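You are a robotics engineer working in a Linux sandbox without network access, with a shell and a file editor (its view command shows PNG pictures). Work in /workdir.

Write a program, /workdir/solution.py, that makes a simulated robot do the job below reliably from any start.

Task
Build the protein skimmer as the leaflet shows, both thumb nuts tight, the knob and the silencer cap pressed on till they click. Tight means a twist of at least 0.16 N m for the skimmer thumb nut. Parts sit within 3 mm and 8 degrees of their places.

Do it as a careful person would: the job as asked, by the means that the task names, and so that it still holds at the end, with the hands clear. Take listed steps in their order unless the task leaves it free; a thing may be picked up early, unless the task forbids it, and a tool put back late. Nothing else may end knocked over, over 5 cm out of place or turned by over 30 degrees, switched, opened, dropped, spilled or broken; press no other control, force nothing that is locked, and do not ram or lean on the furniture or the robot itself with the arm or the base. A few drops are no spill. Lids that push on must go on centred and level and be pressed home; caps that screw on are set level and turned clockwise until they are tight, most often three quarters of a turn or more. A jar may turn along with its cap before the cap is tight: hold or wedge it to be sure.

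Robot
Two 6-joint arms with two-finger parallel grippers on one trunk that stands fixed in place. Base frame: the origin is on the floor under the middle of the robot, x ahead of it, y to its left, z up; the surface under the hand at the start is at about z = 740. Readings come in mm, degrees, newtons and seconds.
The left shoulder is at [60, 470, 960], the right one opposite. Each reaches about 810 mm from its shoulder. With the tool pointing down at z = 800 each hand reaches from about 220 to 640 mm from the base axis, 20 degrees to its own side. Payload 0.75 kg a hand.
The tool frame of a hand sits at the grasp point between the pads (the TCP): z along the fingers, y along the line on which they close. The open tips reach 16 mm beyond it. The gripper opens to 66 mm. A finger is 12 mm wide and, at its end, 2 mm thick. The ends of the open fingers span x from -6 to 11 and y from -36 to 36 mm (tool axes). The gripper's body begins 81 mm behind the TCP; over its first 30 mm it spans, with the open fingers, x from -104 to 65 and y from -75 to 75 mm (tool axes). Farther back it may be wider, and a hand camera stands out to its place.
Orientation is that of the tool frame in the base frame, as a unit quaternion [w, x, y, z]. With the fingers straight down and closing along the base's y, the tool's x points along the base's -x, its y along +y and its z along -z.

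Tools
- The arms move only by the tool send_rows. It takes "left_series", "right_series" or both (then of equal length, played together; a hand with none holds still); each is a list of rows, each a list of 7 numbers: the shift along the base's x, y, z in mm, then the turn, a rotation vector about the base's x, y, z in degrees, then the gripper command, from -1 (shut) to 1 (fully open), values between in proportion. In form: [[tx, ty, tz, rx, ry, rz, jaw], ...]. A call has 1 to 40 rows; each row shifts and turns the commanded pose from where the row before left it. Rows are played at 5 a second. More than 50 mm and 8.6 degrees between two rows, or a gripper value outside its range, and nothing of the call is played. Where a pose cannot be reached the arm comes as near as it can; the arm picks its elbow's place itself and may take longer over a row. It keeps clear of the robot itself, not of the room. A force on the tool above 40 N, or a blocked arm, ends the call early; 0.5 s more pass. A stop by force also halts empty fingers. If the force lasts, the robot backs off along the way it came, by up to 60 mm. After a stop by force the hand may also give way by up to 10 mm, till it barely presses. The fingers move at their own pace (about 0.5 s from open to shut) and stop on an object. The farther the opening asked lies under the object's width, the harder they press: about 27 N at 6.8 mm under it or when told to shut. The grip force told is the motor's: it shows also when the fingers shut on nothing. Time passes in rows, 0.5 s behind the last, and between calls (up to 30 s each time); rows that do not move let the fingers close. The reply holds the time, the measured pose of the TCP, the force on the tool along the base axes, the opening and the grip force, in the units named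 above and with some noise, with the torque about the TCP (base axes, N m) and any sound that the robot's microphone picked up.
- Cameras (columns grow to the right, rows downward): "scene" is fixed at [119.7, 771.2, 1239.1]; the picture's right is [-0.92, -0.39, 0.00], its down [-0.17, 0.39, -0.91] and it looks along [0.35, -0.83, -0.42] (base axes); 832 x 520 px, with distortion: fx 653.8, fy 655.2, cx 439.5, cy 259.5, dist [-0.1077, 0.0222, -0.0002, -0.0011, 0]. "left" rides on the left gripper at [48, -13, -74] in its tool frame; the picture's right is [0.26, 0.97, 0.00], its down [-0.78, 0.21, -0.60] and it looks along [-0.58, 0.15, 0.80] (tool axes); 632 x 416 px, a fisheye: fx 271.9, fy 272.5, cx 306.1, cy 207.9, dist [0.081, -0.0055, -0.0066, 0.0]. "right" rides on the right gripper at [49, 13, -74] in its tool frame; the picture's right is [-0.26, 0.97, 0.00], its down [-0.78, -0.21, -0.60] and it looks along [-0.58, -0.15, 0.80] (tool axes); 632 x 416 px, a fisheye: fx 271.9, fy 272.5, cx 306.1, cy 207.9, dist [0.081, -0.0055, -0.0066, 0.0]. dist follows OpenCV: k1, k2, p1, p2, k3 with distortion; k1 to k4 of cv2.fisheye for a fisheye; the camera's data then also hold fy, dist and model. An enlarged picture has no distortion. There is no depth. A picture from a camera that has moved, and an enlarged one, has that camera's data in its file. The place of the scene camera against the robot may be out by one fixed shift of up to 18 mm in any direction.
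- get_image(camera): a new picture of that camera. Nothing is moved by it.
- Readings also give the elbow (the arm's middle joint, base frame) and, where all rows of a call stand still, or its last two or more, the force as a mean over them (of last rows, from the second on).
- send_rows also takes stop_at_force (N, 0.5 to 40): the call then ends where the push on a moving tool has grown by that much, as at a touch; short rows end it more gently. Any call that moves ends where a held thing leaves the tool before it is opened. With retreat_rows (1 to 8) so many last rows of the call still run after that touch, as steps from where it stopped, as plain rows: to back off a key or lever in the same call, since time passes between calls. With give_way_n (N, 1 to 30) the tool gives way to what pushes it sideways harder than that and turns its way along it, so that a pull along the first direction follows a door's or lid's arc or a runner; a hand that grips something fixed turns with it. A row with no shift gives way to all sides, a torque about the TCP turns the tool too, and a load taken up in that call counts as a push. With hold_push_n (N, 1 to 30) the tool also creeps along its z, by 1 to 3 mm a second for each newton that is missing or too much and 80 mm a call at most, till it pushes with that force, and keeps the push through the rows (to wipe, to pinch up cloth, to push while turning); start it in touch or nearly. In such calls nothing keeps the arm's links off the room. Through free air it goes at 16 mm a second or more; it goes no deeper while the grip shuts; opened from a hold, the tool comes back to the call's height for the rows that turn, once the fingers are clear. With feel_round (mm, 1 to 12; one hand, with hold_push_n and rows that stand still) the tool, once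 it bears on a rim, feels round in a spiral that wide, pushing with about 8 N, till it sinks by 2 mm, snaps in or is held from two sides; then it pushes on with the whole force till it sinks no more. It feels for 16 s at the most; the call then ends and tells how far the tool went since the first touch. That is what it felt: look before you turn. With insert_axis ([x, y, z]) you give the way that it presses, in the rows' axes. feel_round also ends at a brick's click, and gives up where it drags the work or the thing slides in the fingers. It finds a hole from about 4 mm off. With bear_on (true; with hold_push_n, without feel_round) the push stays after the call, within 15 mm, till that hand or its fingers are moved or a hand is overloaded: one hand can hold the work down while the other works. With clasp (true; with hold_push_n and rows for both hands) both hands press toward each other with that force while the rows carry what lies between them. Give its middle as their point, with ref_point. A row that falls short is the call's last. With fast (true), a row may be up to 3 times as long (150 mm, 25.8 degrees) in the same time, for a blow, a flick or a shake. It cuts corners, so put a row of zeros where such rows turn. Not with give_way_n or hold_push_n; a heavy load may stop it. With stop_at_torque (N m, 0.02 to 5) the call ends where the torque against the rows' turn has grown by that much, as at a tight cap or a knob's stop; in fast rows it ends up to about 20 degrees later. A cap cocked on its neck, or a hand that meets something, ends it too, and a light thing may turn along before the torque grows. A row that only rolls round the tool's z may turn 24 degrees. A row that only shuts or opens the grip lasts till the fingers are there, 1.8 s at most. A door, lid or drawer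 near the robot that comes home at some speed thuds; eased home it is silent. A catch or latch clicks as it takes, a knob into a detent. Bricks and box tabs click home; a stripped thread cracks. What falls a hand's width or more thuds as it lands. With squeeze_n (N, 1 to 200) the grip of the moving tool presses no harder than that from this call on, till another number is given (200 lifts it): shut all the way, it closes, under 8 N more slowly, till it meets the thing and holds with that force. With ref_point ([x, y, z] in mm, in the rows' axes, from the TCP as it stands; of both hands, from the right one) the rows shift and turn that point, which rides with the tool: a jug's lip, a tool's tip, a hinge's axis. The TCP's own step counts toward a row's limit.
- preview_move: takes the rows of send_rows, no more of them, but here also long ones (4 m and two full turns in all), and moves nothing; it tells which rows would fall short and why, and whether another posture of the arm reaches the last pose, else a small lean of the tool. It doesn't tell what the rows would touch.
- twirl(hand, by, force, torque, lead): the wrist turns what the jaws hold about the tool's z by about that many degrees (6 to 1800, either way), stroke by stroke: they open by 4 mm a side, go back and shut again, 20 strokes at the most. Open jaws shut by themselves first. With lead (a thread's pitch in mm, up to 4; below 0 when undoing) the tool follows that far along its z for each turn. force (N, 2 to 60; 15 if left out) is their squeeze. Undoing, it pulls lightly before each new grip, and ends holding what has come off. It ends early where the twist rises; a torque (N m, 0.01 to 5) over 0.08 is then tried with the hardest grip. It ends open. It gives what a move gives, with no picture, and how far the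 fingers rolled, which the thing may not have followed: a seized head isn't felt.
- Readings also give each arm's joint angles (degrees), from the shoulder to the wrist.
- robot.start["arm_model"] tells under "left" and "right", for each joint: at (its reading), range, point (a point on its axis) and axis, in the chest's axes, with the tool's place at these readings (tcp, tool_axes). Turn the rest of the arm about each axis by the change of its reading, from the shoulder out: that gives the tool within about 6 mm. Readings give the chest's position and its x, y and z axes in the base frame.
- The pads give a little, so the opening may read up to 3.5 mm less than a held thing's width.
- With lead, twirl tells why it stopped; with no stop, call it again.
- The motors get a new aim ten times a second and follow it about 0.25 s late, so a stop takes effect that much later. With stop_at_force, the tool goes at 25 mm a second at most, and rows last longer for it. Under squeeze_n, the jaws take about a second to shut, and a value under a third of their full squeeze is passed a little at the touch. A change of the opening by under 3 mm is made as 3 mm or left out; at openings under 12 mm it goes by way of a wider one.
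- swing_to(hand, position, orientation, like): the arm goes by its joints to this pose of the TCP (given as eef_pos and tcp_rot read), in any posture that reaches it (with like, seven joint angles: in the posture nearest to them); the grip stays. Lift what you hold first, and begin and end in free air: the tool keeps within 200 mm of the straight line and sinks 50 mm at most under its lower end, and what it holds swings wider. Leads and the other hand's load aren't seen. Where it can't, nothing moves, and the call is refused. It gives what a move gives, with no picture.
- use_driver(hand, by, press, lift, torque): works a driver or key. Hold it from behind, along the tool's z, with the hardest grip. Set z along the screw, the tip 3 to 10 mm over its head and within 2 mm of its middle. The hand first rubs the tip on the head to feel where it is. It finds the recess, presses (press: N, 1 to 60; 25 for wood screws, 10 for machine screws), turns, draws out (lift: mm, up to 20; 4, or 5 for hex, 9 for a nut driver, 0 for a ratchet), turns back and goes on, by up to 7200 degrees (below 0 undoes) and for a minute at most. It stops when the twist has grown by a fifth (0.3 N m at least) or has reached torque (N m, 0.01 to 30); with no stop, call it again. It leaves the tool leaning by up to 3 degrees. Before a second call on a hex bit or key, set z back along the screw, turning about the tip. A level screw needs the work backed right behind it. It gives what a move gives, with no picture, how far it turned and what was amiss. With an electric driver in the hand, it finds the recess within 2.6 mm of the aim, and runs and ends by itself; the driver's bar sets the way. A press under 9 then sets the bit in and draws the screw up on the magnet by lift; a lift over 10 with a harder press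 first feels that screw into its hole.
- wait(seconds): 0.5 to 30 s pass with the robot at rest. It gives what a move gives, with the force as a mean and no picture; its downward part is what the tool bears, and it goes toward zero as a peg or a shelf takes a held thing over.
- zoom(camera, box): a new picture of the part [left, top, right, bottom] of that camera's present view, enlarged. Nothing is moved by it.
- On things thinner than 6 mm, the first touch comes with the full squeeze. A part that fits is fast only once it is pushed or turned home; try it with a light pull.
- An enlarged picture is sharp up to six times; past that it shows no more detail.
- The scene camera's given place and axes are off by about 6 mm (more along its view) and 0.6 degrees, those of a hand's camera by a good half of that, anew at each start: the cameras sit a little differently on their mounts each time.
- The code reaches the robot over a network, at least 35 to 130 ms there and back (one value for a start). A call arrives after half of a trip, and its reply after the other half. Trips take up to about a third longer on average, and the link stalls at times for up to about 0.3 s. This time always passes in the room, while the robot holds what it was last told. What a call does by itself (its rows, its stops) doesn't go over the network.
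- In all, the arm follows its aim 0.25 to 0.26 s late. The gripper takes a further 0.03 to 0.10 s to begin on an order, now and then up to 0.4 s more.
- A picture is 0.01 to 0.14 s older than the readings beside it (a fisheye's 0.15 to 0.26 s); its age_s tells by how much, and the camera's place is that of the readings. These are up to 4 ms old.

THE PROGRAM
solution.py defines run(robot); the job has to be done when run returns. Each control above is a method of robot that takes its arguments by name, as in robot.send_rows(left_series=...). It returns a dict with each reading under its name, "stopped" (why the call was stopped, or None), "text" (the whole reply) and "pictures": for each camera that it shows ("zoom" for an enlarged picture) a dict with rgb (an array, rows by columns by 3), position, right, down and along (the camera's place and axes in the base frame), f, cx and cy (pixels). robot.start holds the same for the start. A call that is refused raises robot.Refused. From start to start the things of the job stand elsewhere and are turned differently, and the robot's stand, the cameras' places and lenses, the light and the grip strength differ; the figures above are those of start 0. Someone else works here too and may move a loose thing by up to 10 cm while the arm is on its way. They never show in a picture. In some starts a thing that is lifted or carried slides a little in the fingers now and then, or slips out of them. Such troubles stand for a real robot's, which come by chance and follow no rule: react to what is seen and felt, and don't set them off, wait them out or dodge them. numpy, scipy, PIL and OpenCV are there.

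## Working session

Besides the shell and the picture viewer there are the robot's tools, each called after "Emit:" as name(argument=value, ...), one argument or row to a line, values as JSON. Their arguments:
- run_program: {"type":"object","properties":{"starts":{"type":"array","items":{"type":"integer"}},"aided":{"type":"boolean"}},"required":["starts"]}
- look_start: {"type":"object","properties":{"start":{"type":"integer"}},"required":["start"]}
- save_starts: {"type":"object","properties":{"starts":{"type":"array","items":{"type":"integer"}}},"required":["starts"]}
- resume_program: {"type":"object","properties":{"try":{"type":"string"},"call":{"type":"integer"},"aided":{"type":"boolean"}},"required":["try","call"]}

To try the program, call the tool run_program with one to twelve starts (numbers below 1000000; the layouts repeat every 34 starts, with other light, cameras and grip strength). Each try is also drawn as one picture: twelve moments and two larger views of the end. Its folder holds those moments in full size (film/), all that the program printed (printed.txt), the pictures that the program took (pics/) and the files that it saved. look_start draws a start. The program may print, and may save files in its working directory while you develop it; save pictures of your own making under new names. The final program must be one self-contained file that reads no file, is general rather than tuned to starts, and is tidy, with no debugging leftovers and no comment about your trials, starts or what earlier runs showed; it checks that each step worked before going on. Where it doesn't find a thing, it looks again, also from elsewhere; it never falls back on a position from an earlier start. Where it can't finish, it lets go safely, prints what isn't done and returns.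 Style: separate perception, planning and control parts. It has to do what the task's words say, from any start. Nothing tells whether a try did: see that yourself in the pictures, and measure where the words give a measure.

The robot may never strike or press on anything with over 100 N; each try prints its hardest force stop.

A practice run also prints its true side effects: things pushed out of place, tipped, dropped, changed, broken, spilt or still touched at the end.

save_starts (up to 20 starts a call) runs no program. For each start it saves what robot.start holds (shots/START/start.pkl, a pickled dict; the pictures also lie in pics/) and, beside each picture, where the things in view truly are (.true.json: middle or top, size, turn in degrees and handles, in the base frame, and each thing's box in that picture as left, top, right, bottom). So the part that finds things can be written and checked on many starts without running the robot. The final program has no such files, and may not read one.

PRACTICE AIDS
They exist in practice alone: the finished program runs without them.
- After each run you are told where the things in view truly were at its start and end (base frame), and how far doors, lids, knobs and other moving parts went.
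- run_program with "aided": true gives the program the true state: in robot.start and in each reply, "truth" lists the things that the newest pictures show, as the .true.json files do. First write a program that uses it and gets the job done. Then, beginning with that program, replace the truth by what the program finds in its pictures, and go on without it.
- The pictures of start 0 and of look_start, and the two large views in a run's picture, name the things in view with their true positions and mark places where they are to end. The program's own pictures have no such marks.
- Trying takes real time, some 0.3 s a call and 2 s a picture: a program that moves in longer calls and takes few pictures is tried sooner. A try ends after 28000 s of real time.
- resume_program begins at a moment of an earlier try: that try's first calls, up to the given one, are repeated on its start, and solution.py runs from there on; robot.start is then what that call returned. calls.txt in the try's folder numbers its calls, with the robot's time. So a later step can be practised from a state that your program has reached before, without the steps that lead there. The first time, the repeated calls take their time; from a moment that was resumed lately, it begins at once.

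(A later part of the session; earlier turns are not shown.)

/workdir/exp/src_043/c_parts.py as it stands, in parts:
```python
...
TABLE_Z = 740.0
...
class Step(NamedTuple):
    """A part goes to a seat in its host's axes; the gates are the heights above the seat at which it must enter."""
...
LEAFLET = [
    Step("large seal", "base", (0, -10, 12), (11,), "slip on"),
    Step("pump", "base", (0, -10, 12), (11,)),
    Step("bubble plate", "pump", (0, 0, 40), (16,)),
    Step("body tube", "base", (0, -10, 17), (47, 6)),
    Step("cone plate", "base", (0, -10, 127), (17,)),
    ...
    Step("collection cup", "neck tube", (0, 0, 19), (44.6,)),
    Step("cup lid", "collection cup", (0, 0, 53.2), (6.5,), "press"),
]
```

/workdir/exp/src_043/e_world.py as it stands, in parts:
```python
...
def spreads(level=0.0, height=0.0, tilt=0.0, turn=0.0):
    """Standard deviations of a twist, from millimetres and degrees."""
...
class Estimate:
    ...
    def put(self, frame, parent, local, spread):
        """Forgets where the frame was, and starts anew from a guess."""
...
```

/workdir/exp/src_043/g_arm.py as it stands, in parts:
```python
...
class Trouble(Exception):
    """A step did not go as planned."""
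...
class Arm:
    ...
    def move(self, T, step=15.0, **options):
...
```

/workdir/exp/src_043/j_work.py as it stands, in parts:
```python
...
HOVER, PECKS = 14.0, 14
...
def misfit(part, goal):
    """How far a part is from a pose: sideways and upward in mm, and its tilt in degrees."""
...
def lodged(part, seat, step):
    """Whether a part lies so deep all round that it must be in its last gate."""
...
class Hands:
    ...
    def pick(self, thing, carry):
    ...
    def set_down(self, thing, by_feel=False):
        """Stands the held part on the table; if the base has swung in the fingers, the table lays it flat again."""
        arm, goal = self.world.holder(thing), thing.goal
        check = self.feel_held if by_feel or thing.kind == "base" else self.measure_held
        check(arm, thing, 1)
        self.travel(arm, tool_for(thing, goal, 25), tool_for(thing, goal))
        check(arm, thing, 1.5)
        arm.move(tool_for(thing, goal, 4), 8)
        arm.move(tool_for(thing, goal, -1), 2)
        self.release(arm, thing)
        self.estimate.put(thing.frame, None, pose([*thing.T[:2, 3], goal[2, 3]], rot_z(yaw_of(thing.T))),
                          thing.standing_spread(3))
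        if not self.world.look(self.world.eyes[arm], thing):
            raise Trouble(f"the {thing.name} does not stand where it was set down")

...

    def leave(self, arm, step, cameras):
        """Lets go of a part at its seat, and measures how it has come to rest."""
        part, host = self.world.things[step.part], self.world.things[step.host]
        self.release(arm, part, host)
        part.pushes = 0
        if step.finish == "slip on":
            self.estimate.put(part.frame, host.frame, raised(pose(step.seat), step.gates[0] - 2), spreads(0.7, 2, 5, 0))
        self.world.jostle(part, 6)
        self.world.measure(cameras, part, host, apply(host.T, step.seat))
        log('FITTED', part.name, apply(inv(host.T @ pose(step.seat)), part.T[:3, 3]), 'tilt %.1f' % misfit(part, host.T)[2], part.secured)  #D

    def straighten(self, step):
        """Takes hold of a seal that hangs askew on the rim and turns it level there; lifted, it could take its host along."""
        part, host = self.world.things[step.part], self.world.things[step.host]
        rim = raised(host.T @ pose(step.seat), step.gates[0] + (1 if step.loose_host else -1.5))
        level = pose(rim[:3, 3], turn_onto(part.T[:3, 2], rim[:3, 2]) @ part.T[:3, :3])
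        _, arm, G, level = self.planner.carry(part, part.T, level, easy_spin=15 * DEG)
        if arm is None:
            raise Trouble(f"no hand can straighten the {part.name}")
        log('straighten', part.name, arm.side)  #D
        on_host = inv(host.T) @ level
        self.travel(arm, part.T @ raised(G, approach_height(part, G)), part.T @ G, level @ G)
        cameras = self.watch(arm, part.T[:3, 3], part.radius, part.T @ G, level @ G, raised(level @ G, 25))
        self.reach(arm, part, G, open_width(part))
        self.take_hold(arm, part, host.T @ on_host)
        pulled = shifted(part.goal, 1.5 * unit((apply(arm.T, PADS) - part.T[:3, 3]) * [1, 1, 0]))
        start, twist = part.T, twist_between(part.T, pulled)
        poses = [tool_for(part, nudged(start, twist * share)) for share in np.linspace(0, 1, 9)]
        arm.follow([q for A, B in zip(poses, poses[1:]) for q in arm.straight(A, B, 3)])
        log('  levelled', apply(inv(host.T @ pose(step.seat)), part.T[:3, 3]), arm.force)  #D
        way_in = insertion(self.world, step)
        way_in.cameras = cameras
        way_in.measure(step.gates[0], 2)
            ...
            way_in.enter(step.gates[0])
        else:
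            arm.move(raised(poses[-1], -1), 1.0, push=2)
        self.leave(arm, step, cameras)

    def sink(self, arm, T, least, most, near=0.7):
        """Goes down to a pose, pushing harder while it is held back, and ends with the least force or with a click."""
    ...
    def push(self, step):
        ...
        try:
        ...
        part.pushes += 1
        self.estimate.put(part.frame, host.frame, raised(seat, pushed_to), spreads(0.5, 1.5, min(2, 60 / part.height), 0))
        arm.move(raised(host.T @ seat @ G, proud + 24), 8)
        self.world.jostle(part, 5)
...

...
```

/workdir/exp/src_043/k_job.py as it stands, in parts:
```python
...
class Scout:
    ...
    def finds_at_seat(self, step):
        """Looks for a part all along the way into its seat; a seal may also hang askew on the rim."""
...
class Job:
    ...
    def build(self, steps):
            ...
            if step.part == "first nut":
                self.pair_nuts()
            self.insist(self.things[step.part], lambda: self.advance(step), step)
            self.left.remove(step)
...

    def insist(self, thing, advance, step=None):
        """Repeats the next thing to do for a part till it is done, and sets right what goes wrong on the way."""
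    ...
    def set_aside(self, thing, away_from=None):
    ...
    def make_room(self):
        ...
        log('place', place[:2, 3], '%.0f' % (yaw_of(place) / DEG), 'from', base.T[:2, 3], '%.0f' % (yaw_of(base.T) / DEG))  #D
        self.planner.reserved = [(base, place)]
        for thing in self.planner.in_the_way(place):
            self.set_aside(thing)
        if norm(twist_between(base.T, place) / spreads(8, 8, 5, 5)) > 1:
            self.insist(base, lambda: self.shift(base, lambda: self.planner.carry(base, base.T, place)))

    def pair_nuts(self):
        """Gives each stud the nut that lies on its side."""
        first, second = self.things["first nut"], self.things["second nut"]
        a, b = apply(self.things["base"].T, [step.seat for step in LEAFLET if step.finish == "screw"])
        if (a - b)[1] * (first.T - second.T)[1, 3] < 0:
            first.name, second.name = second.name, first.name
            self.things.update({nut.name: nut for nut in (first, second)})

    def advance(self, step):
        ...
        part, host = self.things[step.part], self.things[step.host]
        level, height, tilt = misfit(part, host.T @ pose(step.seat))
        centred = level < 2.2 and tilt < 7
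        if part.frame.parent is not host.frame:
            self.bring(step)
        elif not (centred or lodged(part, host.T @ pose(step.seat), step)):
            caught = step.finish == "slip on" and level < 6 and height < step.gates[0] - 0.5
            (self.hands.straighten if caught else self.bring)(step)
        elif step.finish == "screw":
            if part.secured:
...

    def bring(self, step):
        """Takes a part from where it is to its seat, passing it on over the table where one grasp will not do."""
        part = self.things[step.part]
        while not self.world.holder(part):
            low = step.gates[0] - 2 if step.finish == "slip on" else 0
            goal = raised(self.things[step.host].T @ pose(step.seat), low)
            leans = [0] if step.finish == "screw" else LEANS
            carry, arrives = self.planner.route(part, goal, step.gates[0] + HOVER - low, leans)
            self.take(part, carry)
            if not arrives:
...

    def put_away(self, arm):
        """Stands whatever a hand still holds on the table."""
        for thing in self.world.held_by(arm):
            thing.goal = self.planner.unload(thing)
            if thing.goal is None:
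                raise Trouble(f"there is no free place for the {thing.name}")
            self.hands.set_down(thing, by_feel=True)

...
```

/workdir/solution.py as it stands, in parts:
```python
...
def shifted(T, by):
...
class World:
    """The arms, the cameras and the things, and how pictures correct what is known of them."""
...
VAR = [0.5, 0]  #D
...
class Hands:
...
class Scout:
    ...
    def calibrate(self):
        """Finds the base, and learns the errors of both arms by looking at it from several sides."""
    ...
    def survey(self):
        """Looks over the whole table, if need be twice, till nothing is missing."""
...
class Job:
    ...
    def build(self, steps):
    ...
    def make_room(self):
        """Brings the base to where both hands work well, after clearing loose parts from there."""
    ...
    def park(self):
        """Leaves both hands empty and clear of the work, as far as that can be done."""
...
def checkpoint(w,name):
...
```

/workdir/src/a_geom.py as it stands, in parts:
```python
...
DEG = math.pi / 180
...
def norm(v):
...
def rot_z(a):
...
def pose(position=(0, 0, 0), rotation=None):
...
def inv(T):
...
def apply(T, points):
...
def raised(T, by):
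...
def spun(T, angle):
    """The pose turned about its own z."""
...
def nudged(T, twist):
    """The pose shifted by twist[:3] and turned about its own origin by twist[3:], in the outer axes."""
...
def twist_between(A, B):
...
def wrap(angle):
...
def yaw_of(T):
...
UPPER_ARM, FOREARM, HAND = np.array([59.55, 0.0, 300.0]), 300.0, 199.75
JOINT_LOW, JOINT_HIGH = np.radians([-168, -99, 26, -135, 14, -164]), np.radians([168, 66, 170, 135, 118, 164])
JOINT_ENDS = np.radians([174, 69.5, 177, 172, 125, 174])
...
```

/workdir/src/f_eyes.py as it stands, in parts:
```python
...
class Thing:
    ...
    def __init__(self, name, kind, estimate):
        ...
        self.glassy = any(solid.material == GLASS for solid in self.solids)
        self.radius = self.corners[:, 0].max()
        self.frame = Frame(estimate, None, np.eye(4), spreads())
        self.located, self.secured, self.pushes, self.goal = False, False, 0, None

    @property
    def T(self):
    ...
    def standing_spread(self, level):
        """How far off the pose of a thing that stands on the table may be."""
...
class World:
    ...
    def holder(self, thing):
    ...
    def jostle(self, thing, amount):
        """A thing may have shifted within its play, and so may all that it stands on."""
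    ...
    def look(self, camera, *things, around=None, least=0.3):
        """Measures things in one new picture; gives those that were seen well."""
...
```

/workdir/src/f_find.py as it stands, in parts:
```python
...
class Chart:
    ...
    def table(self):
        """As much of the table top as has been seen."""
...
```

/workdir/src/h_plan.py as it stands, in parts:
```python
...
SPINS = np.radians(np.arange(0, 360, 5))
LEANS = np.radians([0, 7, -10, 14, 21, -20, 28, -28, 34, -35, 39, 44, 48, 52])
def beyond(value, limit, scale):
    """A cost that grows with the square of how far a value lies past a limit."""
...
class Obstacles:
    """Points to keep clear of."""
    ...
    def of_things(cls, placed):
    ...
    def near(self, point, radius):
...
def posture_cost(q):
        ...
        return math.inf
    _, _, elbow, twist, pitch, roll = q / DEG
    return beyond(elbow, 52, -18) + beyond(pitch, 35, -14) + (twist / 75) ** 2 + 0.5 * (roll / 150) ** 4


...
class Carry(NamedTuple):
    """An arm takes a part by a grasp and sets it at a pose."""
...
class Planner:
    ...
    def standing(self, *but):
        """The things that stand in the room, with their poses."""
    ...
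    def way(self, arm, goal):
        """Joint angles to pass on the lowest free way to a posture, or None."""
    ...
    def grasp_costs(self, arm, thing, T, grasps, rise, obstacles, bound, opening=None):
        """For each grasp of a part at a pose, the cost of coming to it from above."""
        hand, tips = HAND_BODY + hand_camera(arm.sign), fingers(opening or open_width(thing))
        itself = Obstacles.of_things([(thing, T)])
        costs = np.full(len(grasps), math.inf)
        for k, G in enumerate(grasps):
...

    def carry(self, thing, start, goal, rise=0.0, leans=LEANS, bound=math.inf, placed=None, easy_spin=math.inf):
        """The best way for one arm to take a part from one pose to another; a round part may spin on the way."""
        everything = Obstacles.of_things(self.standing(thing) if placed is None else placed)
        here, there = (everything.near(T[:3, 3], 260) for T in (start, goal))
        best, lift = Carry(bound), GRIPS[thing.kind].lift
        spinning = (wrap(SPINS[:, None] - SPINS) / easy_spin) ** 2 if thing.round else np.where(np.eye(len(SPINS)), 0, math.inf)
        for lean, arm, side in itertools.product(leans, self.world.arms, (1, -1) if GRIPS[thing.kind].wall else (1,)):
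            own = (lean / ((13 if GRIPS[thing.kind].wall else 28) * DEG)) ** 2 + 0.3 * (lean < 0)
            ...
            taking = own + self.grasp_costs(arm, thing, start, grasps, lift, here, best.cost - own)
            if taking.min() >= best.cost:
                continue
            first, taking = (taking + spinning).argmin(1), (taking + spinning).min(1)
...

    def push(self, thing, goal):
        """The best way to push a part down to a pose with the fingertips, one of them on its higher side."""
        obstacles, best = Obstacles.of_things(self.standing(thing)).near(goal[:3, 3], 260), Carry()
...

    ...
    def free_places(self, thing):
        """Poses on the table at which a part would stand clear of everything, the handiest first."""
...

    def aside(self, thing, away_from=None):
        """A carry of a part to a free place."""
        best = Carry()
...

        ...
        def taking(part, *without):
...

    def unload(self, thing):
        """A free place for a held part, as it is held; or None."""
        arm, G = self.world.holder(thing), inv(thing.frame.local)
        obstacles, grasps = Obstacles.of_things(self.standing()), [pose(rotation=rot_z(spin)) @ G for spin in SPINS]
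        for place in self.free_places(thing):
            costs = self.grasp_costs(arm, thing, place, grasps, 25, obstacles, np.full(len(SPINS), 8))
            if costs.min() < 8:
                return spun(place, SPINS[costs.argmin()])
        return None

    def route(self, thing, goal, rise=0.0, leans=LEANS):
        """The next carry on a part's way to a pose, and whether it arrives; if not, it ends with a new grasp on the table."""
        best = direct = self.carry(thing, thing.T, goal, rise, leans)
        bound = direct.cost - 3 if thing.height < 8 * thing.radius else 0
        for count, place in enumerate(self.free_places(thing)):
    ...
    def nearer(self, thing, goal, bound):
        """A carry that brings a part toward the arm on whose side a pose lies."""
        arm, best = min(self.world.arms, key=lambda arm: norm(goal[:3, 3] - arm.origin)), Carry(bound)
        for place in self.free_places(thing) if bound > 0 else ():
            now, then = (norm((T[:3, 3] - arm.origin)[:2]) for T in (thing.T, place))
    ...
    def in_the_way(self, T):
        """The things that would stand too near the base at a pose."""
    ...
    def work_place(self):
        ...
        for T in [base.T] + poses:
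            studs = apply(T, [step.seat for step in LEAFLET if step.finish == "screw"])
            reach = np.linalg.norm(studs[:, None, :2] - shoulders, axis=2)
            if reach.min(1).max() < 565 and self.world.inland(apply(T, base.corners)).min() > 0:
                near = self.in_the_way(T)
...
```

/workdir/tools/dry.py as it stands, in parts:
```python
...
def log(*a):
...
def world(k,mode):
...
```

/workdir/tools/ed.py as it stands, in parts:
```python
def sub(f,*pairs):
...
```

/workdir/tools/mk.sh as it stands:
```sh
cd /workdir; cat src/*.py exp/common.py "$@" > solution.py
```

```bash
cd /workdir && python3 - <<'E'
import sys; sys.path.insert(0,'tools')
from ed import sub
sub('src/a_geom.py','np.radians([168, 66, 170, 135, 118, 164])','np.radians([168, 68, 170, 135, 118, 164])')
sub('src/f_eyes.py','''        self.radius = self.corners[:, 0].max()
''','''        self.radius = self.corners[:, 0].max()
        self.steady = self.height < 8 * self.radius
''','''        self.located, self.secured, self.pushes, self.goal = False, False, 0, None
''','''        self.located, self.secured, self.goal = False, False, None
        self.pushes, self.retries = 0, 0
''')
sub('src/h_plan.py','''    _, _, elbow, twist, pitch, roll = q / DEG
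    return beyond(elbow, 52, -18) + beyond(pitch, 35, -14) + (twist / 75) ** 2 + 0.5 * (roll / 150) ** 4
''','''    _, shoulder, elbow, twist, pitch, roll = q / DEG
    bends = beyond(shoulder, 66, 1) + beyond(elbow, 52, -18) + beyond(pitch, 35, -14)
    return bends + (twist / 75) ** 2 + 0.5 * (roll / 150) ** 4
''',
'''        itself = Obstacles.of_things([(thing, T)])
''','''        itself = Obstacles.of_things([] if self.world.holder(thing) else [(thing, T)])
''',
'''placed=None, easy_spin=math.inf):
        """The best way for one arm to take a part from one pose to another; a round part may spin on the way."""
''','''placed=None, between=()):
        """The best way for one arm to take a part from one pose to another.

        A round part may spin on the way, unless it has to pass given poses between the two."""
''',
'''        spinning = (wrap(SPINS[:, None] - SPINS) / easy_spin) ** 2 if thing.round else np.where(np.eye(len(SPINS)), 0, math.inf)
''','''        spinning = np.where(np.eye(len(SPINS)) + (thing.round and not between), 0, math.inf)
''',
'''            if taking.min() >= best.cost:
''','''            for T in between:
                taking += 0.3 * self.grasp_costs(arm, thing, T, grasps, 0, here, min(best.cost, 1e9) - taking)
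            if taking.min() >= best.cost:
''',
'''    def push(self, thing, goal):
''','''    def levelling(self, thing, level):
        """A carry that turns a part level where it hangs, with as little spin as keeps the hand clear all the way."""
        best = Carry()
        for spin in np.radians([0, 12, -12, 25, -25]):
            goal, own = spun(level, spin), (spin / (15 * DEG)) ** 2
            between = [nudged(thing.T, twist_between(thing.T, goal) * share) for share in (0.25, 0.5, 0.75)]
            carry = self.carry(thing, thing.T, goal, bound=best.cost - own, between=between)
            best = carry._replace(cost=carry.cost + own) if carry.arm else best
        return best

    def push(self, thing, goal):
''',
'''    def unload(self, thing):
        """A free place for a held part, as it is held; or None."""
        arm, G = self.world.holder(thing), inv(thing.frame.local)
        obstacles, grasps = Obstacles.of_things(self.standing()), [pose(rotation=rot_z(spin)) @ G for spin in SPINS]
        for place in self.free_places(thing):
            costs = self.grasp_costs(arm, thing, place, grasps, 25, obstacles, np.full(len(SPINS), 8))
            if costs.min() < 8:
                return spun(place, SPINS[costs.argmin()])
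        return None
''','''    def as_held(self, thing, place, rise=0.0, bound=math.inf):
        """The best pose at a place for a part as it is held now, or None."""
        spins = SPINS if thing.round else SPINS[:1]
        grasps = [pose(rotation=rot_z(spin)) @ inv(thing.frame.local) for spin in spins]
        obstacles = Obstacles.of_things(self.standing()).near(place[:3, 3], 260)
        costs = self.grasp_costs(self.world.holder(thing), thing, place, grasps, rise, obstacles, np.full(len(spins), bound))
        return spun(place, spins[costs.argmin()]) if costs.min() < bound else None

    def unload(self, thing):
        """A free place for a held part, a little above the table if the fingers reach too low; or None."""
        poses = (self.as_held(thing, raised(place, up), 25, 8) for up in (0, 3, 8) for place in self.free_places(thing))
        return next((T for T in poses if T is not None), None)
''',
'''direct.cost - 3 if thing.height < 8 * thing.radius else 0''','''direct.cost - 3 if thing.steady else 0''')
sub('src/j_work.py','''pose([*thing.T[:2, 3], goal[2, 3]], rot_z(yaw_of(thing.T))),
                          thing.standing_spread(3))''','''pose([*thing.T[:2, 3], TABLE_Z], rot_z(yaw_of(thing.T))), thing.standing_spread(3))''',
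'''spreads(0.7, 2, 5, 0))
        self.world.jostle(part, 6)
''','''spreads(0.7, 2, 5, 0))
        elif step.finish == "press":
            self.put_in_line(step, misfit(part, host.T @ pose(step.seat))[1])
        self.world.jostle(part, 6)
''',
'''    def leave(self, arm, step, cameras):
''','''    def put_in_line(self, step, height):
        """A part that was pushed stands in line with its seat, however the push has bent the arm."""
        part, host = self.world.things[step.part], self.world.things[step.host]
        seat = pose(step.seat, rot_z(yaw_of(part.T) - yaw_of(host.T)))
        self.estimate.put(part.frame, host.frame, raised(seat, height), spreads(0.5, 1.5, min(2, 60 / part.height), 0))

    def leave(self, arm, step, cameras):
''',
'''        self.estimate.put(part.frame, host.frame, raised(seat, pushed_to), spreads(0.5, 1.5, min(2, 60 / part.height), 0))
''','''        self.put_in_line(step, pushed_to)
''',
'''        """Takes hold of a seal that hangs askew on the rim and turns it level there; lifted, it could take its host along."""
''','''        """Takes hold of a seal that hangs askew on the rim and turns it level there; gives whether a hand could."""
''',
'''self.planner.carry(part, part.T, level, easy_spin=15 * DEG)
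        if arm is None:
            raise Trouble(f"no hand can straighten the {part.name}")
''','''self.planner.levelling(part, level)
        if arm is None:
            return False
''',
'''            arm.move(raised(poses[-1], -1), 1.0, push=2)
        self.leave(arm, step, cameras)
''','''            arm.move(raised(poses[-1], -1), 1.0, push=2)
        self.leave(arm, step, cameras)
        return True
''')
sub('src/k_job.py','''        level, height, tilt = misfit(part, host.T @ pose(step.seat))
        centred = level < 2.2 and tilt < 7
        if part.frame.parent is not host.frame:
            self.bring(step)
        elif not (centred or lodged(part, host.T @ pose(step.seat), step)):
            caught = step.finish == "slip on" and level < 6 and height < step.gates[0] - 0.5
            (self.hands.straighten if caught else self.bring)(step)
''','''        _, height, tilt = misfit(part, host.T @ pose(step.seat))
        if part.frame.parent is not host.frame:
            self.bring(step)
        elif self.astray(step):
            self.set_right(step)
''',
'''    def bring(self, step):
        """Takes a part from where it is to its seat, passing it on over the table where one grasp will not do."""
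        part = self.things[step.part]
        while not self.world.holder(part):
            low = step.gates[0] - 2 if step.finish == "slip on" else 0
            goal = raised(self.things[step.host].T @ pose(step.seat), low)
            leans = [0] if step.finish == "screw" else LEANS
            carry, arrives = self.planner.route(part, goal, step.gates[0] + HOVER - low, leans)
''','''    def astray(self, step):
        """Whether a part that was let go at its seat lies neither squarely over it nor in it."""
        part, seat = self.things[step.part], self.things[step.host].T @ pose(step.seat)
        level, _, tilt = misfit(part, seat)
        return not ((level < 2.2 and tilt < 7) or lodged(part, seat, step))

    def set_right(self, step):
        """Mends a part that lies astray. Lifted, it could take its host along: so that comes last, after a second look."""
        level, height, _ = misfit(self.things[step.part], self.things[step.host].T @ pose(step.seat))
        caught = step.finish == "slip on" and level < 6 and height < step.gates[0] - 0.5
        if not (caught and self.hands.straighten(step)):
            self.scout.finds_at_seat(step)
            if self.astray(step):
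                self.bring(step)

    def bring(self, step):
        """Takes a part from where it is to its seat, passing it on over the table where one grasp will not do."""
        part, host = self.things[step.part], self.things[step.host]
        low = step.gates[0] - 2 if step.finish == "slip on" else 0
        goal, rise = raised(pose(step.seat), low), step.gates[0] + HOVER - low
        if self.world.holder(part):
            self.reconsider(part, host.T @ goal, rise)
        while not self.world.holder(part):
            carry, arrives = self.planner.route(part, host.T @ goal, rise, [0] if step.finish == "screw" else LEANS)
''',
'''    def put_away(self, arm):
''','''    def reconsider(self, part, goal, rise):
        """Plans anew for a part that is still held after a failure; a grasp that no longer suits, or keeps failing, is given up."""
        goal = self.planner.as_held(part, goal, rise)
        part.retries += 1
        log('reconsider', part.name, goal is not None, part.retries)  #D
        if part.steady and (goal is None or part.retries % 3 == 0):
            self.put_away(self.world.holder(part))
        elif goal is not None:
            part.goal = goal

    def put_away(self, arm):
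''',
'''            thing.goal = self.planner.unload(thing)
            if thing.goal is None:
                raise Trouble(f"there is no free place for the {thing.name}")
''','''            place = self.planner.unload(thing)
            if place is None:
                raise Trouble(f"there is no free place for the {thing.name}")
            thing.goal = place
''')
E
(python3 tools/dry.py $(seq 0 2 31) > /tmp/d0.txt 2>&1 &  python3 tools/dry.py 25 $(seq 1 2 23) 27 29 31 > /tmp/d1.txt 2>&1; wait); cat /tmp/d0.txt /tmp/d1.txt | sort -n | cut -c1-230
```

```text
0 p ok 22s place [320. -60.] -90 bubb:R0/0.0 bubb:R0/0.1 firs:L14/0.5 firs:L0/0.1
1 p ok 20s place [320.   0.] 90 foam:R0/0.0 firs:R-10/0.5 firs:R0/1.5 foam:R0/0.6 (7)
2 p ok 17s place [320.   0.] -90 cap:L21/0.8 cup :R0/0.0 firs:L34/1.9 firs:L0/0.1 cap:L0/0.3 cup :R7/0.2 (7)
3 p ok 20s place [290.   0.] 90 (7)
4 p ok 23s place [320.   0.] 90 foam:R14/0.3 neck:R0/0.0 firs:L34/2.6 firs:R0/0.3 foam:R0/0.6 neck:R7/0.1 (7)
5 p ok 27s place [335.   0.] -90 body:L0/0.0 cup :R0/0.0 seco:R7/0.1 body:L0/0.0 seco:R0/0.1 cup :R14/0.4 (7)
6 p ok 17s place [320.   0.] -90 seco:L0/0.0 seco:R44/4.4 seco:R0/0.1 (7)
7 p ok 38s place [335.   0.] -90 bubb:L0/0.0 seco:R0/0.0 bubb:L0/0.1 firs:R-35/2.9 firs:L0/0.9 seco:R0/0.1 (7)
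8 p ok 20s place [320.   0.] 90 body:R21/0.7 sile:R0/0.0 cup :R0/0.0 body:R0/0.0 firs:R34/2.3 firs:R0/0.1 seco:L34/2.1 seco:L0/0.1 sile:R0/0.0 cup :R14/0.4 (7)
9 p ok 16s place [335. -80.] -90 seco:R0/0.0 seco:R0/0.1
10 p ok 31s place [335. -20.] -90 pump:L21/0.9 cap:L0/0.0 pump:L7/0.2 firs:R44/4.2 firs:L14/0.3 firs:L0/0.1 cap:L7/0.4
11 p ok 21s place [335. -40.] -90 neck:R0/0.0 seco:R44/4.1 seco:R0/0.1 (7) neck:R0/0.0
12 p ok 19s place [365.   0.] -120 foam:R0/0.0 firs:R0/0.0 firs:L0/2.9 (7) foam:R21/2.0 (7) (7) (-10)
13 p ok 54s place [335.  20.] -90 body:L0/0.0 firs:R0/0.0 body:L0/0.0 firs:R39/7.3 firs:L0/0.2
14 p ok 25s place [365.   0.] -60 knob:R0/0.0 cap:L0/0.0 firs:L28/1.4 firs:L0/0.1 (7) knob:R7/0.4 (7) cap:L0/0.3 (7) (-10)
15 p ok 18s place [350. -60.] 180 neck:L14/0.3 firs:R21/0.7 firs:R0/0.1 seco:R28/1.6 seco:R0/0.1 neck:L21/0.7
16 p ok 19s place [335.   0.] -90 body:L0/0.0 knob:R0/0.0 body:L0/0.0 seco:R14/0.3 seco:R0/0.1 knob:R0/0.1 (7)
17 p ok 25s place [335. -80.] -90 cap:L28/1.9 firs:L14/0.8 firs:L0/0.2 seco:R14/0.3 seco:R0/0.1 cap:L14/0.9
18 p ok 49s place [335.   0.] -90 pump:L0/0.0 seco:R0/0.0 pump:L7/0.2 firs:R48/7.8 firs:L0/0.1 seco:R0/0.1 (7)
19 p ok 25s place [335.   0.] -90 cup :R0/0.0 seco:L0/0.0 seco:R0/0.1 cup :R14/0.4 (7)
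20 p ok 26s place [335.  40.] -90 seco:L0/0.0 seco:R28/1.7 seco:R0/0.1
21 p ok 20s place [320. -40.] -90 sile:R0/0.0 seco:L0/0.1 seco:R0/0.3 sile:R7/0.1 (7)
22 p ok 25s place [320.   0.] 90 pump:R0/0.0 firs:L0/0.0 seco:L0/0.1 pump:R7/0.2 firs:L44/3.5 firs:R0/0.1 seco:L0/0.1 (7)
23 p ok 22s place [335. -40.] -90 cap:R0/0.0 cup :R0/0.0 firs:L21/0.8 firs:L0/0.1 cap:R14/0.6 (7) cup :R7/0.1
24 p ok 126s place [380.   0.] -90 seco:R0/0.0 firs:R7/4.0 firs:R44/7.8 firs:L-35/3.7 firs:L0/0.1 seco:R0/0.1 (-10) (-10)
25 p ok 26s place [320.   0.] 90 cap:R0/0.0 firs:R52/8.7 firs:R0/0.1 seco:L28/1.5 seco:L0/0.1 cap:R0/0.3 (7)
26 p ok 55s place [365.   0.] 90 knob:L7/0.1 seco:R0/0.0 seco:R28/3.7 seco:L21/0.9 seco:L0/0.1 knob:L0/0.1 (-10) (14)
27 p FAIL recover 148s place [ 380. -100.] -90 pump:R0/0.0 firs:L7/0.1 larg:L28/9.8 pump:R7/0.2 firs:L7/2.7 TROUBLE no hand could get at the first nut TROUBLE no hand could get at the first nut TROUBLE no hand could get at the fir
28 p ok 47s place [335.  20.] -90 seco:R14/0.4 firs:R48/7.1 firs:L0/0.1 seco:R0/0.1
29 p ok 18s place [335.  20.] -90 foam:L0/0.0 foam:L0/0.6
30 p ok 19s place [335.  20.] -90 knob:R0/0.0 seco:R7/0.2 seco:R0/0.1 knob:R0/0.2
31 p ok 27s place [380.   0.] -90 bubb:R0/0.0 firs:L0/0.0 bubb:R0/0.1 firs:L0/0.1 seco:R44/3.6 seco:R0/0.1 (7) (-10)
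```

```bash
cd /workdir && python3 - <<'E'
import sys; sys.path.insert(0,'tools')
from dry import *
for k in (27,24):
    w=world(k,'p')
    print(k,w.table[0].corners[::2,:2].round().tolist())
    print({n:(t.T[:2,3].round().tolist(),round(yaw_of(t.T)/DEG)) for n,t in w.things.items()})
    print([a.origin for a in w.arms])
E
```

```text
27 [[658.0, -720.0], [814.0, -658.0], [868.0, -484.0], [868.0, 470.0], [854.0, 508.0], [316.0, 512.0], [304.0, -702.0], [327.0, -720.0]]
{'base': ([496.0, -133.0], -83), 'seal board': ([396.0, 100.0], -107), 'pipe stand': ([657.0, -368.0], -101), 'pump': ([367.0, -214.0], 0), 'large seal': ([408.0, 139.0], -107), 'bubble plate': ([663.0, -231.0], 0), 'body tube': ([561.0, 292.0], 0), 'cone plate': ([629.0, 108.0], 34), 'air pipe': ([653.0, -392.0], -101), 'outlet pipe': ([662.0, -343.0], -101), 'silencer': ([380.0, -293.0], 0), 'knob': ([596.0, -259.0], 0), 'foam': ([513.0, -7.0], 0), 'silencer cap': ([634.0, -86.0], 0), 'neck tube': ([563.0, -532.0], 0), 'small seal': ([384.0, 62.0], -107), 'collection cup': ([369.0, -417.0], 0), 'cup lid': ([461.0, -292.0], 0), 'first nut': ([361.0, -37.0], 0), 'second nut': ([536.0, -277.0], 0)}
[array([ 60., 470., 960.]), array([  60., -470.,  960.])]
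24 [[825.0, -668.0], [868.0, -530.0], [868.0, 526.0], [822.0, 622.0], [306.0, 621.0], [309.0, -672.0], [654.0, -674.0]]
{'base': ([467.0, -41.0], -92), 'seal board': ([382.0, 185.0], -83), 'pipe stand': ([679.0, -128.0], -88), 'pump': ([591.0, -36.0], 0), 'large seal': ([377.0, 225.0], -83), 'bubble plate': ([612.0, 127.0], 0), 'body tube': ([393.0, 391.0], 0), 'cone plate': ([558.0, 269.0], 139), 'air pipe': ([680.0, -153.0], -88), 'outlet pipe': ([678.0, -103.0], -88), 'silencer': ([470.0, -406.0], 0), 'knob': ([457.0, -338.0], 0), 'foam': ([385.0, -189.0], 0), 'silencer cap': ([696.0, -367.0], 0), 'neck tube': ([611.0, -150.0], 0), 'small seal': ([386.0, 145.0], -83), 'collection cup': ([555.0, -392.0], 0), 'cup lid': ([529.0, -279.0], 0), 'first nut': ([376.0, -254.0], 0), 'second nut': ([369.0, -98.0], 0)}
[array([ 60., 470., 960.]), array([  60., -470.,  960.])]
```

```bash
cd /workdir && python3 - <<'E'
import sys; sys.path.insert(0,'tools')
from ed import sub
sub('src/h_plan.py','''    def aside(self, thing, away_from=None):
''','''    def nearest_arm(self, point):
        return min(self.world.arms, key=lambda arm: norm(point - arm.origin))

    def handy_place(self, thing, arm):
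        """A free place at which an arm can take a part from straight above, or None."""
        near = (T for T in self.free_places(thing) if norm((T[:3, 3] - arm.origin)[:2]) < 520)
        return next((T for T in near if self.carry(thing, T, T, leans=[0], bound=2).arm), None)

    def aside(self, thing, away_from=None):
''',
'''        arm, best = min(self.world.arms, key=lambda arm: norm(goal[:3, 3] - arm.origin)), Carry(bound)
''','''        arm, best = self.nearest_arm(goal[:3, 3]), Carry(bound)
''',
'''            studs = apply(T, [step.seat for step in LEAFLET if step.finish == "screw"])
            reach = np.linalg.norm(studs[:, None, :2] - shoulders, axis=2)
''','''            reach = np.linalg.norm(apply(T, STUDS)[:, None, :2] - shoulders, axis=2)
''')
sub('src/c_parts.py','''    Step("cup lid", "collection cup", (0, 0, 53.2), (6.5,), "press"),
]
''','''    Step("cup lid", "collection cup", (0, 0, 53.2), (6.5,), "press"),
]
STUDS = [step.seat for step in LEAFLET if step.finish == "screw"]
''')
sub('src/k_job.py','''                self.pair_nuts()
''','''                self.pair_nuts(self.things["base"].T)
''',
'''        self.planner.reserved = [(base, place)]
        for thing in self.planner.in_the_way(place):
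            self.set_aside(thing)
''','''        self.planner.reserved = [(base, place)]
        for thing in self.planner.in_the_way(place):
            if thing.kind != "thumb nut":
                self.set_aside(thing)
        for nut, stud in self.pair_nuts(place):
            arm = self.planner.nearest_arm(stud)
            if arm is not self.planner.nearest_arm(nut.T[:3, 3]) or nut in self.planner.in_the_way(place):
                self.hand_over(nut, arm)
        for thing in self.planner.in_the_way(place):
            self.set_aside(thing)
''',
'''    def pair_nuts(self):
        """Gives each stud the nut that lies on its side."""
        first, second = self.things["first nut"], self.things["second nut"]
        a, b = apply(self.things["base"].T, [step.seat for step in LEAFLET if step.finish == "screw"])
        if (a - b)[1] * (first.T - second.T)[1, 3] < 0:
            first.name, second.name = second.name, first.name
            self.things.update({nut.name: nut for nut in (first, second)})
''','''    def pair_nuts(self, place):
        """Gives each stud of the base at a place the nut that lies on its side."""
        first, second, studs = self.things["first nut"], self.things["second nut"], apply(place, STUDS)
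        if (studs[0] - studs[1])[1] * (first.T - second.T)[1, 3] < 0:
            first.name, second.name = second.name, first.name
            self.things.update({nut.name: nut for nut in (first, second)})
        return zip((self.things["first nut"], self.things["second nut"]), studs)

    def hand_over(self, nut, arm):
        """Passes a nut to an arm's side as far as that can be done; on the way it may rest where the base is to stand."""
        def hop():
            if not self.world.holder(nut):
                carry = self.planner.route(nut, place)[0]
                if carry.arm is None:
                    return True
                self.hands.pick(nut, carry)
            self.hands.set_down(nut)
            return norm((nut.T - place)[:2, 3]) < 15

        place, reserved = self.planner.handy_place(nut, arm), self.planner.reserved
        if place is not None:
            self.planner.reserved = []
            self.insist(nut, hop)
            self.planner.reserved = reserved
''')
E
(python3 tools/dry.py 24 $(seq 0 2 22) 26 28 30 > /tmp/d0.txt 2>&1 &  python3 tools/dry.py 27 $(seq 1 2 25) 29 31 > /tmp/d1.txt 2>&1; wait); cat /tmp/d0.txt /tmp/d1.txt | sort -n | cut -c1-230
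```

```text
0 p ok 22s place [320. -60.] -90 bubb:R0/0.0 bubb:R0/0.1 firs:L14/0.5 firs:L0/0.1
1 p ok 21s place [320.   0.] 90 foam:R0/0.0 firs:R-10/0.5 firs:R0/1.5 foam:R0/0.6 (7)
2 p ok 19s place [320.   0.] -90 cap:L21/0.8 cup :R0/0.0 firs:L34/2.0 firs:L0/0.1 cap:L0/0.3 cup :R7/0.2 (7)
3 p ok 22s place [290.   0.] 90 (7)
4 p ok 20s place [320.   0.] 90 foam:R14/0.3 neck:R0/0.0 firs:R39/2.7 firs:R0/0.1 foam:R0/0.6 neck:R7/0.1 (7)
5 p ok 27s place [335.   0.] -90 body:L0/0.0 cup :R0/0.0 seco:R7/0.1 body:L0/0.0 seco:R0/0.1 cup :R14/0.4 (7)
6 p ok 16s place [320.   0.] -90 firs:L0/0.0 seco:R44/4.4 firs:L0/0.1 seco:R0/0.1 (7)
7 p ok 20s place [335.   0.] -90 bubb:L0/0.0 firs:L0/0.0 bubb:L0/0.1 firs:L0/0.1 (7)
8 p ok 19s place [320.   0.] 90 body:R21/0.7 sile:R0/0.0 cup :R0/0.0 body:R0/0.0 firs:R34/2.3 firs:R0/0.1 seco:L34/2.1 seco:L0/0.1 sile:R0/0.0 cup :R14/0.4 (7)
9 p ok 19s place [335. -80.] -90 firs:L7/0.1 firs:R0/0.0 seco:R0/0.0 firs:R0/0.1 seco:R0/0.1
10 p ok 21s place [335. -20.] -90 pump:L21/0.9 cap:L0/0.0 firs:R44/4.1 firs:L0/0.0 pump:L7/0.2 firs:L0/0.1 cap:L7/0.4
11 p ok 20s place [335. -40.] -90 neck:R0/0.0 seco:R44/4.1 seco:R0/0.1 (7) neck:R0/0.0
12 p ok 18s place [365.   0.] -120 foam:R0/0.0 seco:R0/0.0 seco:R0/0.1 (7) foam:R21/2.0 (7) (7) (-10)
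13 p ok 18s place [335.  20.] -90 body:L0/0.0 firs:L7/0.2 body:L0/0.0 firs:L0/0.1
14 p ok 24s place [365.   0.] -60 knob:R0/0.0 cap:L0/0.0 firs:L28/1.4 firs:L0/0.1 (7) knob:R7/0.4 (7) cap:L0/0.3 (7) (-10)
15 p ok 17s place [350. -60.] 180 neck:L14/0.3 firs:R21/0.7 firs:R0/0.1 seco:R28/1.6 seco:R0/0.1 neck:L21/0.7
16 p ok 17s place [335.   0.] -90 body:L0/0.0 knob:R0/0.0 body:L0/0.0 seco:R14/0.3 seco:R0/0.1 knob:R0/0.1 (7)
17 p ok 25s place [335. -80.] -90 cap:L28/1.9 firs:R0/0.0 firs:R14/0.3 firs:R0/0.1 cap:L14/0.9
18 p ok 19s place [335.   0.] -90 pump:L0/0.0 firs:L14/0.3 pump:L7/0.2 firs:L0/0.1 (7)
19 p ok 27s place [335.   0.] -90 cup :R0/0.0 firs:L0/0.0 firs:L0/0.1 cup :R14/0.4 (7)
20 p ok 28s place [335.  40.] -90 firs:L0/0.0 firs:L0/0.1 seco:R28/1.7 seco:R0/0.1
21 p ok 21s place [320. -40.] -90 sile:R0/0.0 firs:L0/0.1 firs:L0/0.1 sile:R7/0.1 (7)
22 p ok 22s place [320.   0.] 90 pump:R0/0.0 firs:R0/0.0 seco:L0/0.1 pump:R7/0.2 firs:R0/0.1 seco:L0/0.1 (7)
23 p ok 23s place [335. -40.] -90 cap:R0/0.0 cup :R0/0.0 firs:L21/0.8 firs:L0/0.1 cap:R14/0.6 (7) cup :R7/0.1
24 p ok 17s place [380.   0.] -90 firs:L21/0.8 firs:L0/0.1 (-10) (-10)
25 p ok 28s place [320.   0.] 90 cap:R0/0.0 firs:R52/8.7 firs:R0/0.1 seco:L28/1.5 seco:L0/0.1 cap:R0/0.3 (7)
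26 p ok 20s place [365.   0.] 90 knob:L7/0.1 seco:L28/1.3 seco:L0/0.1 knob:L0/0.1 (-10) (14)
27 p ok 28s place [ 380. -100.] -90 pump:R0/0.0 firs:R0/0.0 larg:L28/9.8 pump:R7/0.2 firs:R0/0.1
28 p ok 22s place [335.  20.] -90 firs:L7/0.1 firs:L0/0.1
29 p ok 18s place [335.  20.] -90 foam:L0/0.0 foam:L0/0.6
30 p ok 20s place [335.  20.] -90 knob:R0/0.0 seco:R7/0.2 seco:R0/0.1 knob:R0/0.2
31 p ok 26s place [380.   0.] -90 bubb:R0/0.0 firs:L0/0.0 bubb:R0/0.1 firs:L0/0.1 seco:R44/3.6 seco:R0/0.1 (7) (-10)
```

```bash
cd /workdir; cp -r src exp/src_047; cat exp/bad.py; (python3 tools/dry.py s1 $(seq 0 2 31) > /tmp/d0.txt 2>&1 &  python3 tools/dry.py s1 $(seq 1 2 31) > /tmp/d1.txt 2>&1; wait); cat /tmp/d0.txt /tmp/d1.txt | sort -n | grep -E "FAIL|TROUBLE|!|/[0-9]{2}\.|Error" | cut -c1-330; cat /tmp/d0.txt /tmp/d1.txt | grep -c " ok "
```

```text
_fit=Hands.fit; _bad={'small seal'}
def fit_bad(h,step):
    r=h.world.arms[0].robot; rng=np.random.default_rng(int(r.start['left_eef_pos'][0]*10)+len(_bad))
    if step.part in _bad:
        _bad.discard(step.part); a=rng.uniform(0,6.28); d=rng.uniform(1.8,2.8)
        if rng.uniform()<0.4: VAR[1]=(d*math.cos(a),d*math.sin(a)); log('BAD',step.part)
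    try: _fit(h,step)
    finally: VAR[1]=0
Hands.fit=fit_bad
32
```

```bash
cd /workdir && cat > exp/bad2.py <<'E'
_fit=Hands.fit; _seen={}
def fit_bad(h,step):
    r=h.world.arms[0].robot; seed=int(r.start['left_eef_pos'][0]*10); rng=np.random.default_rng(seed); k=_seen[step.part]=_seen.get(step.part,0)+1
    a=rng.uniform(0,6.28); d=rng.uniform(2.0,3.0); mode=seed%3
    if step.part=='large seal' and mode==0 and k<=3: raise Trouble('forced')
    if step.part=='pump' and mode==1 and k<=3: raise Trouble('forced')
    if step.part=='large seal' and k==(4 if mode==0 else 1): VAR[1]=(d*math.cos(a),d*math.sin(a)); log('BAD',step.part)
    try: _fit(h,step)
    finally: VAR[1]=0
    if step.part=='bubble plate' and k==1 and mode==2:
        f=h.world.things[step.part].frame; f.local=shifted(f.local,[7,0,0]); log('FALSE ALARM')
Hands.fit=fit_bad
def main(r):
    w=World(r); J=Job(w)
    try:
        J.scout.calibrate(); J.scout.survey(); checkpoint(w,'surveyed')
        J.make_room(); J.build(LEAFLET[:3]); log('ALL DONE')
    except Trouble as t: log('GAVE UP',t)
    J.park()
E
sh tools/mk.sh exp/bad2.py && python3 -c "compile(open('solution.py').read(),'s','exec')"
```

```text
(no output)
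```

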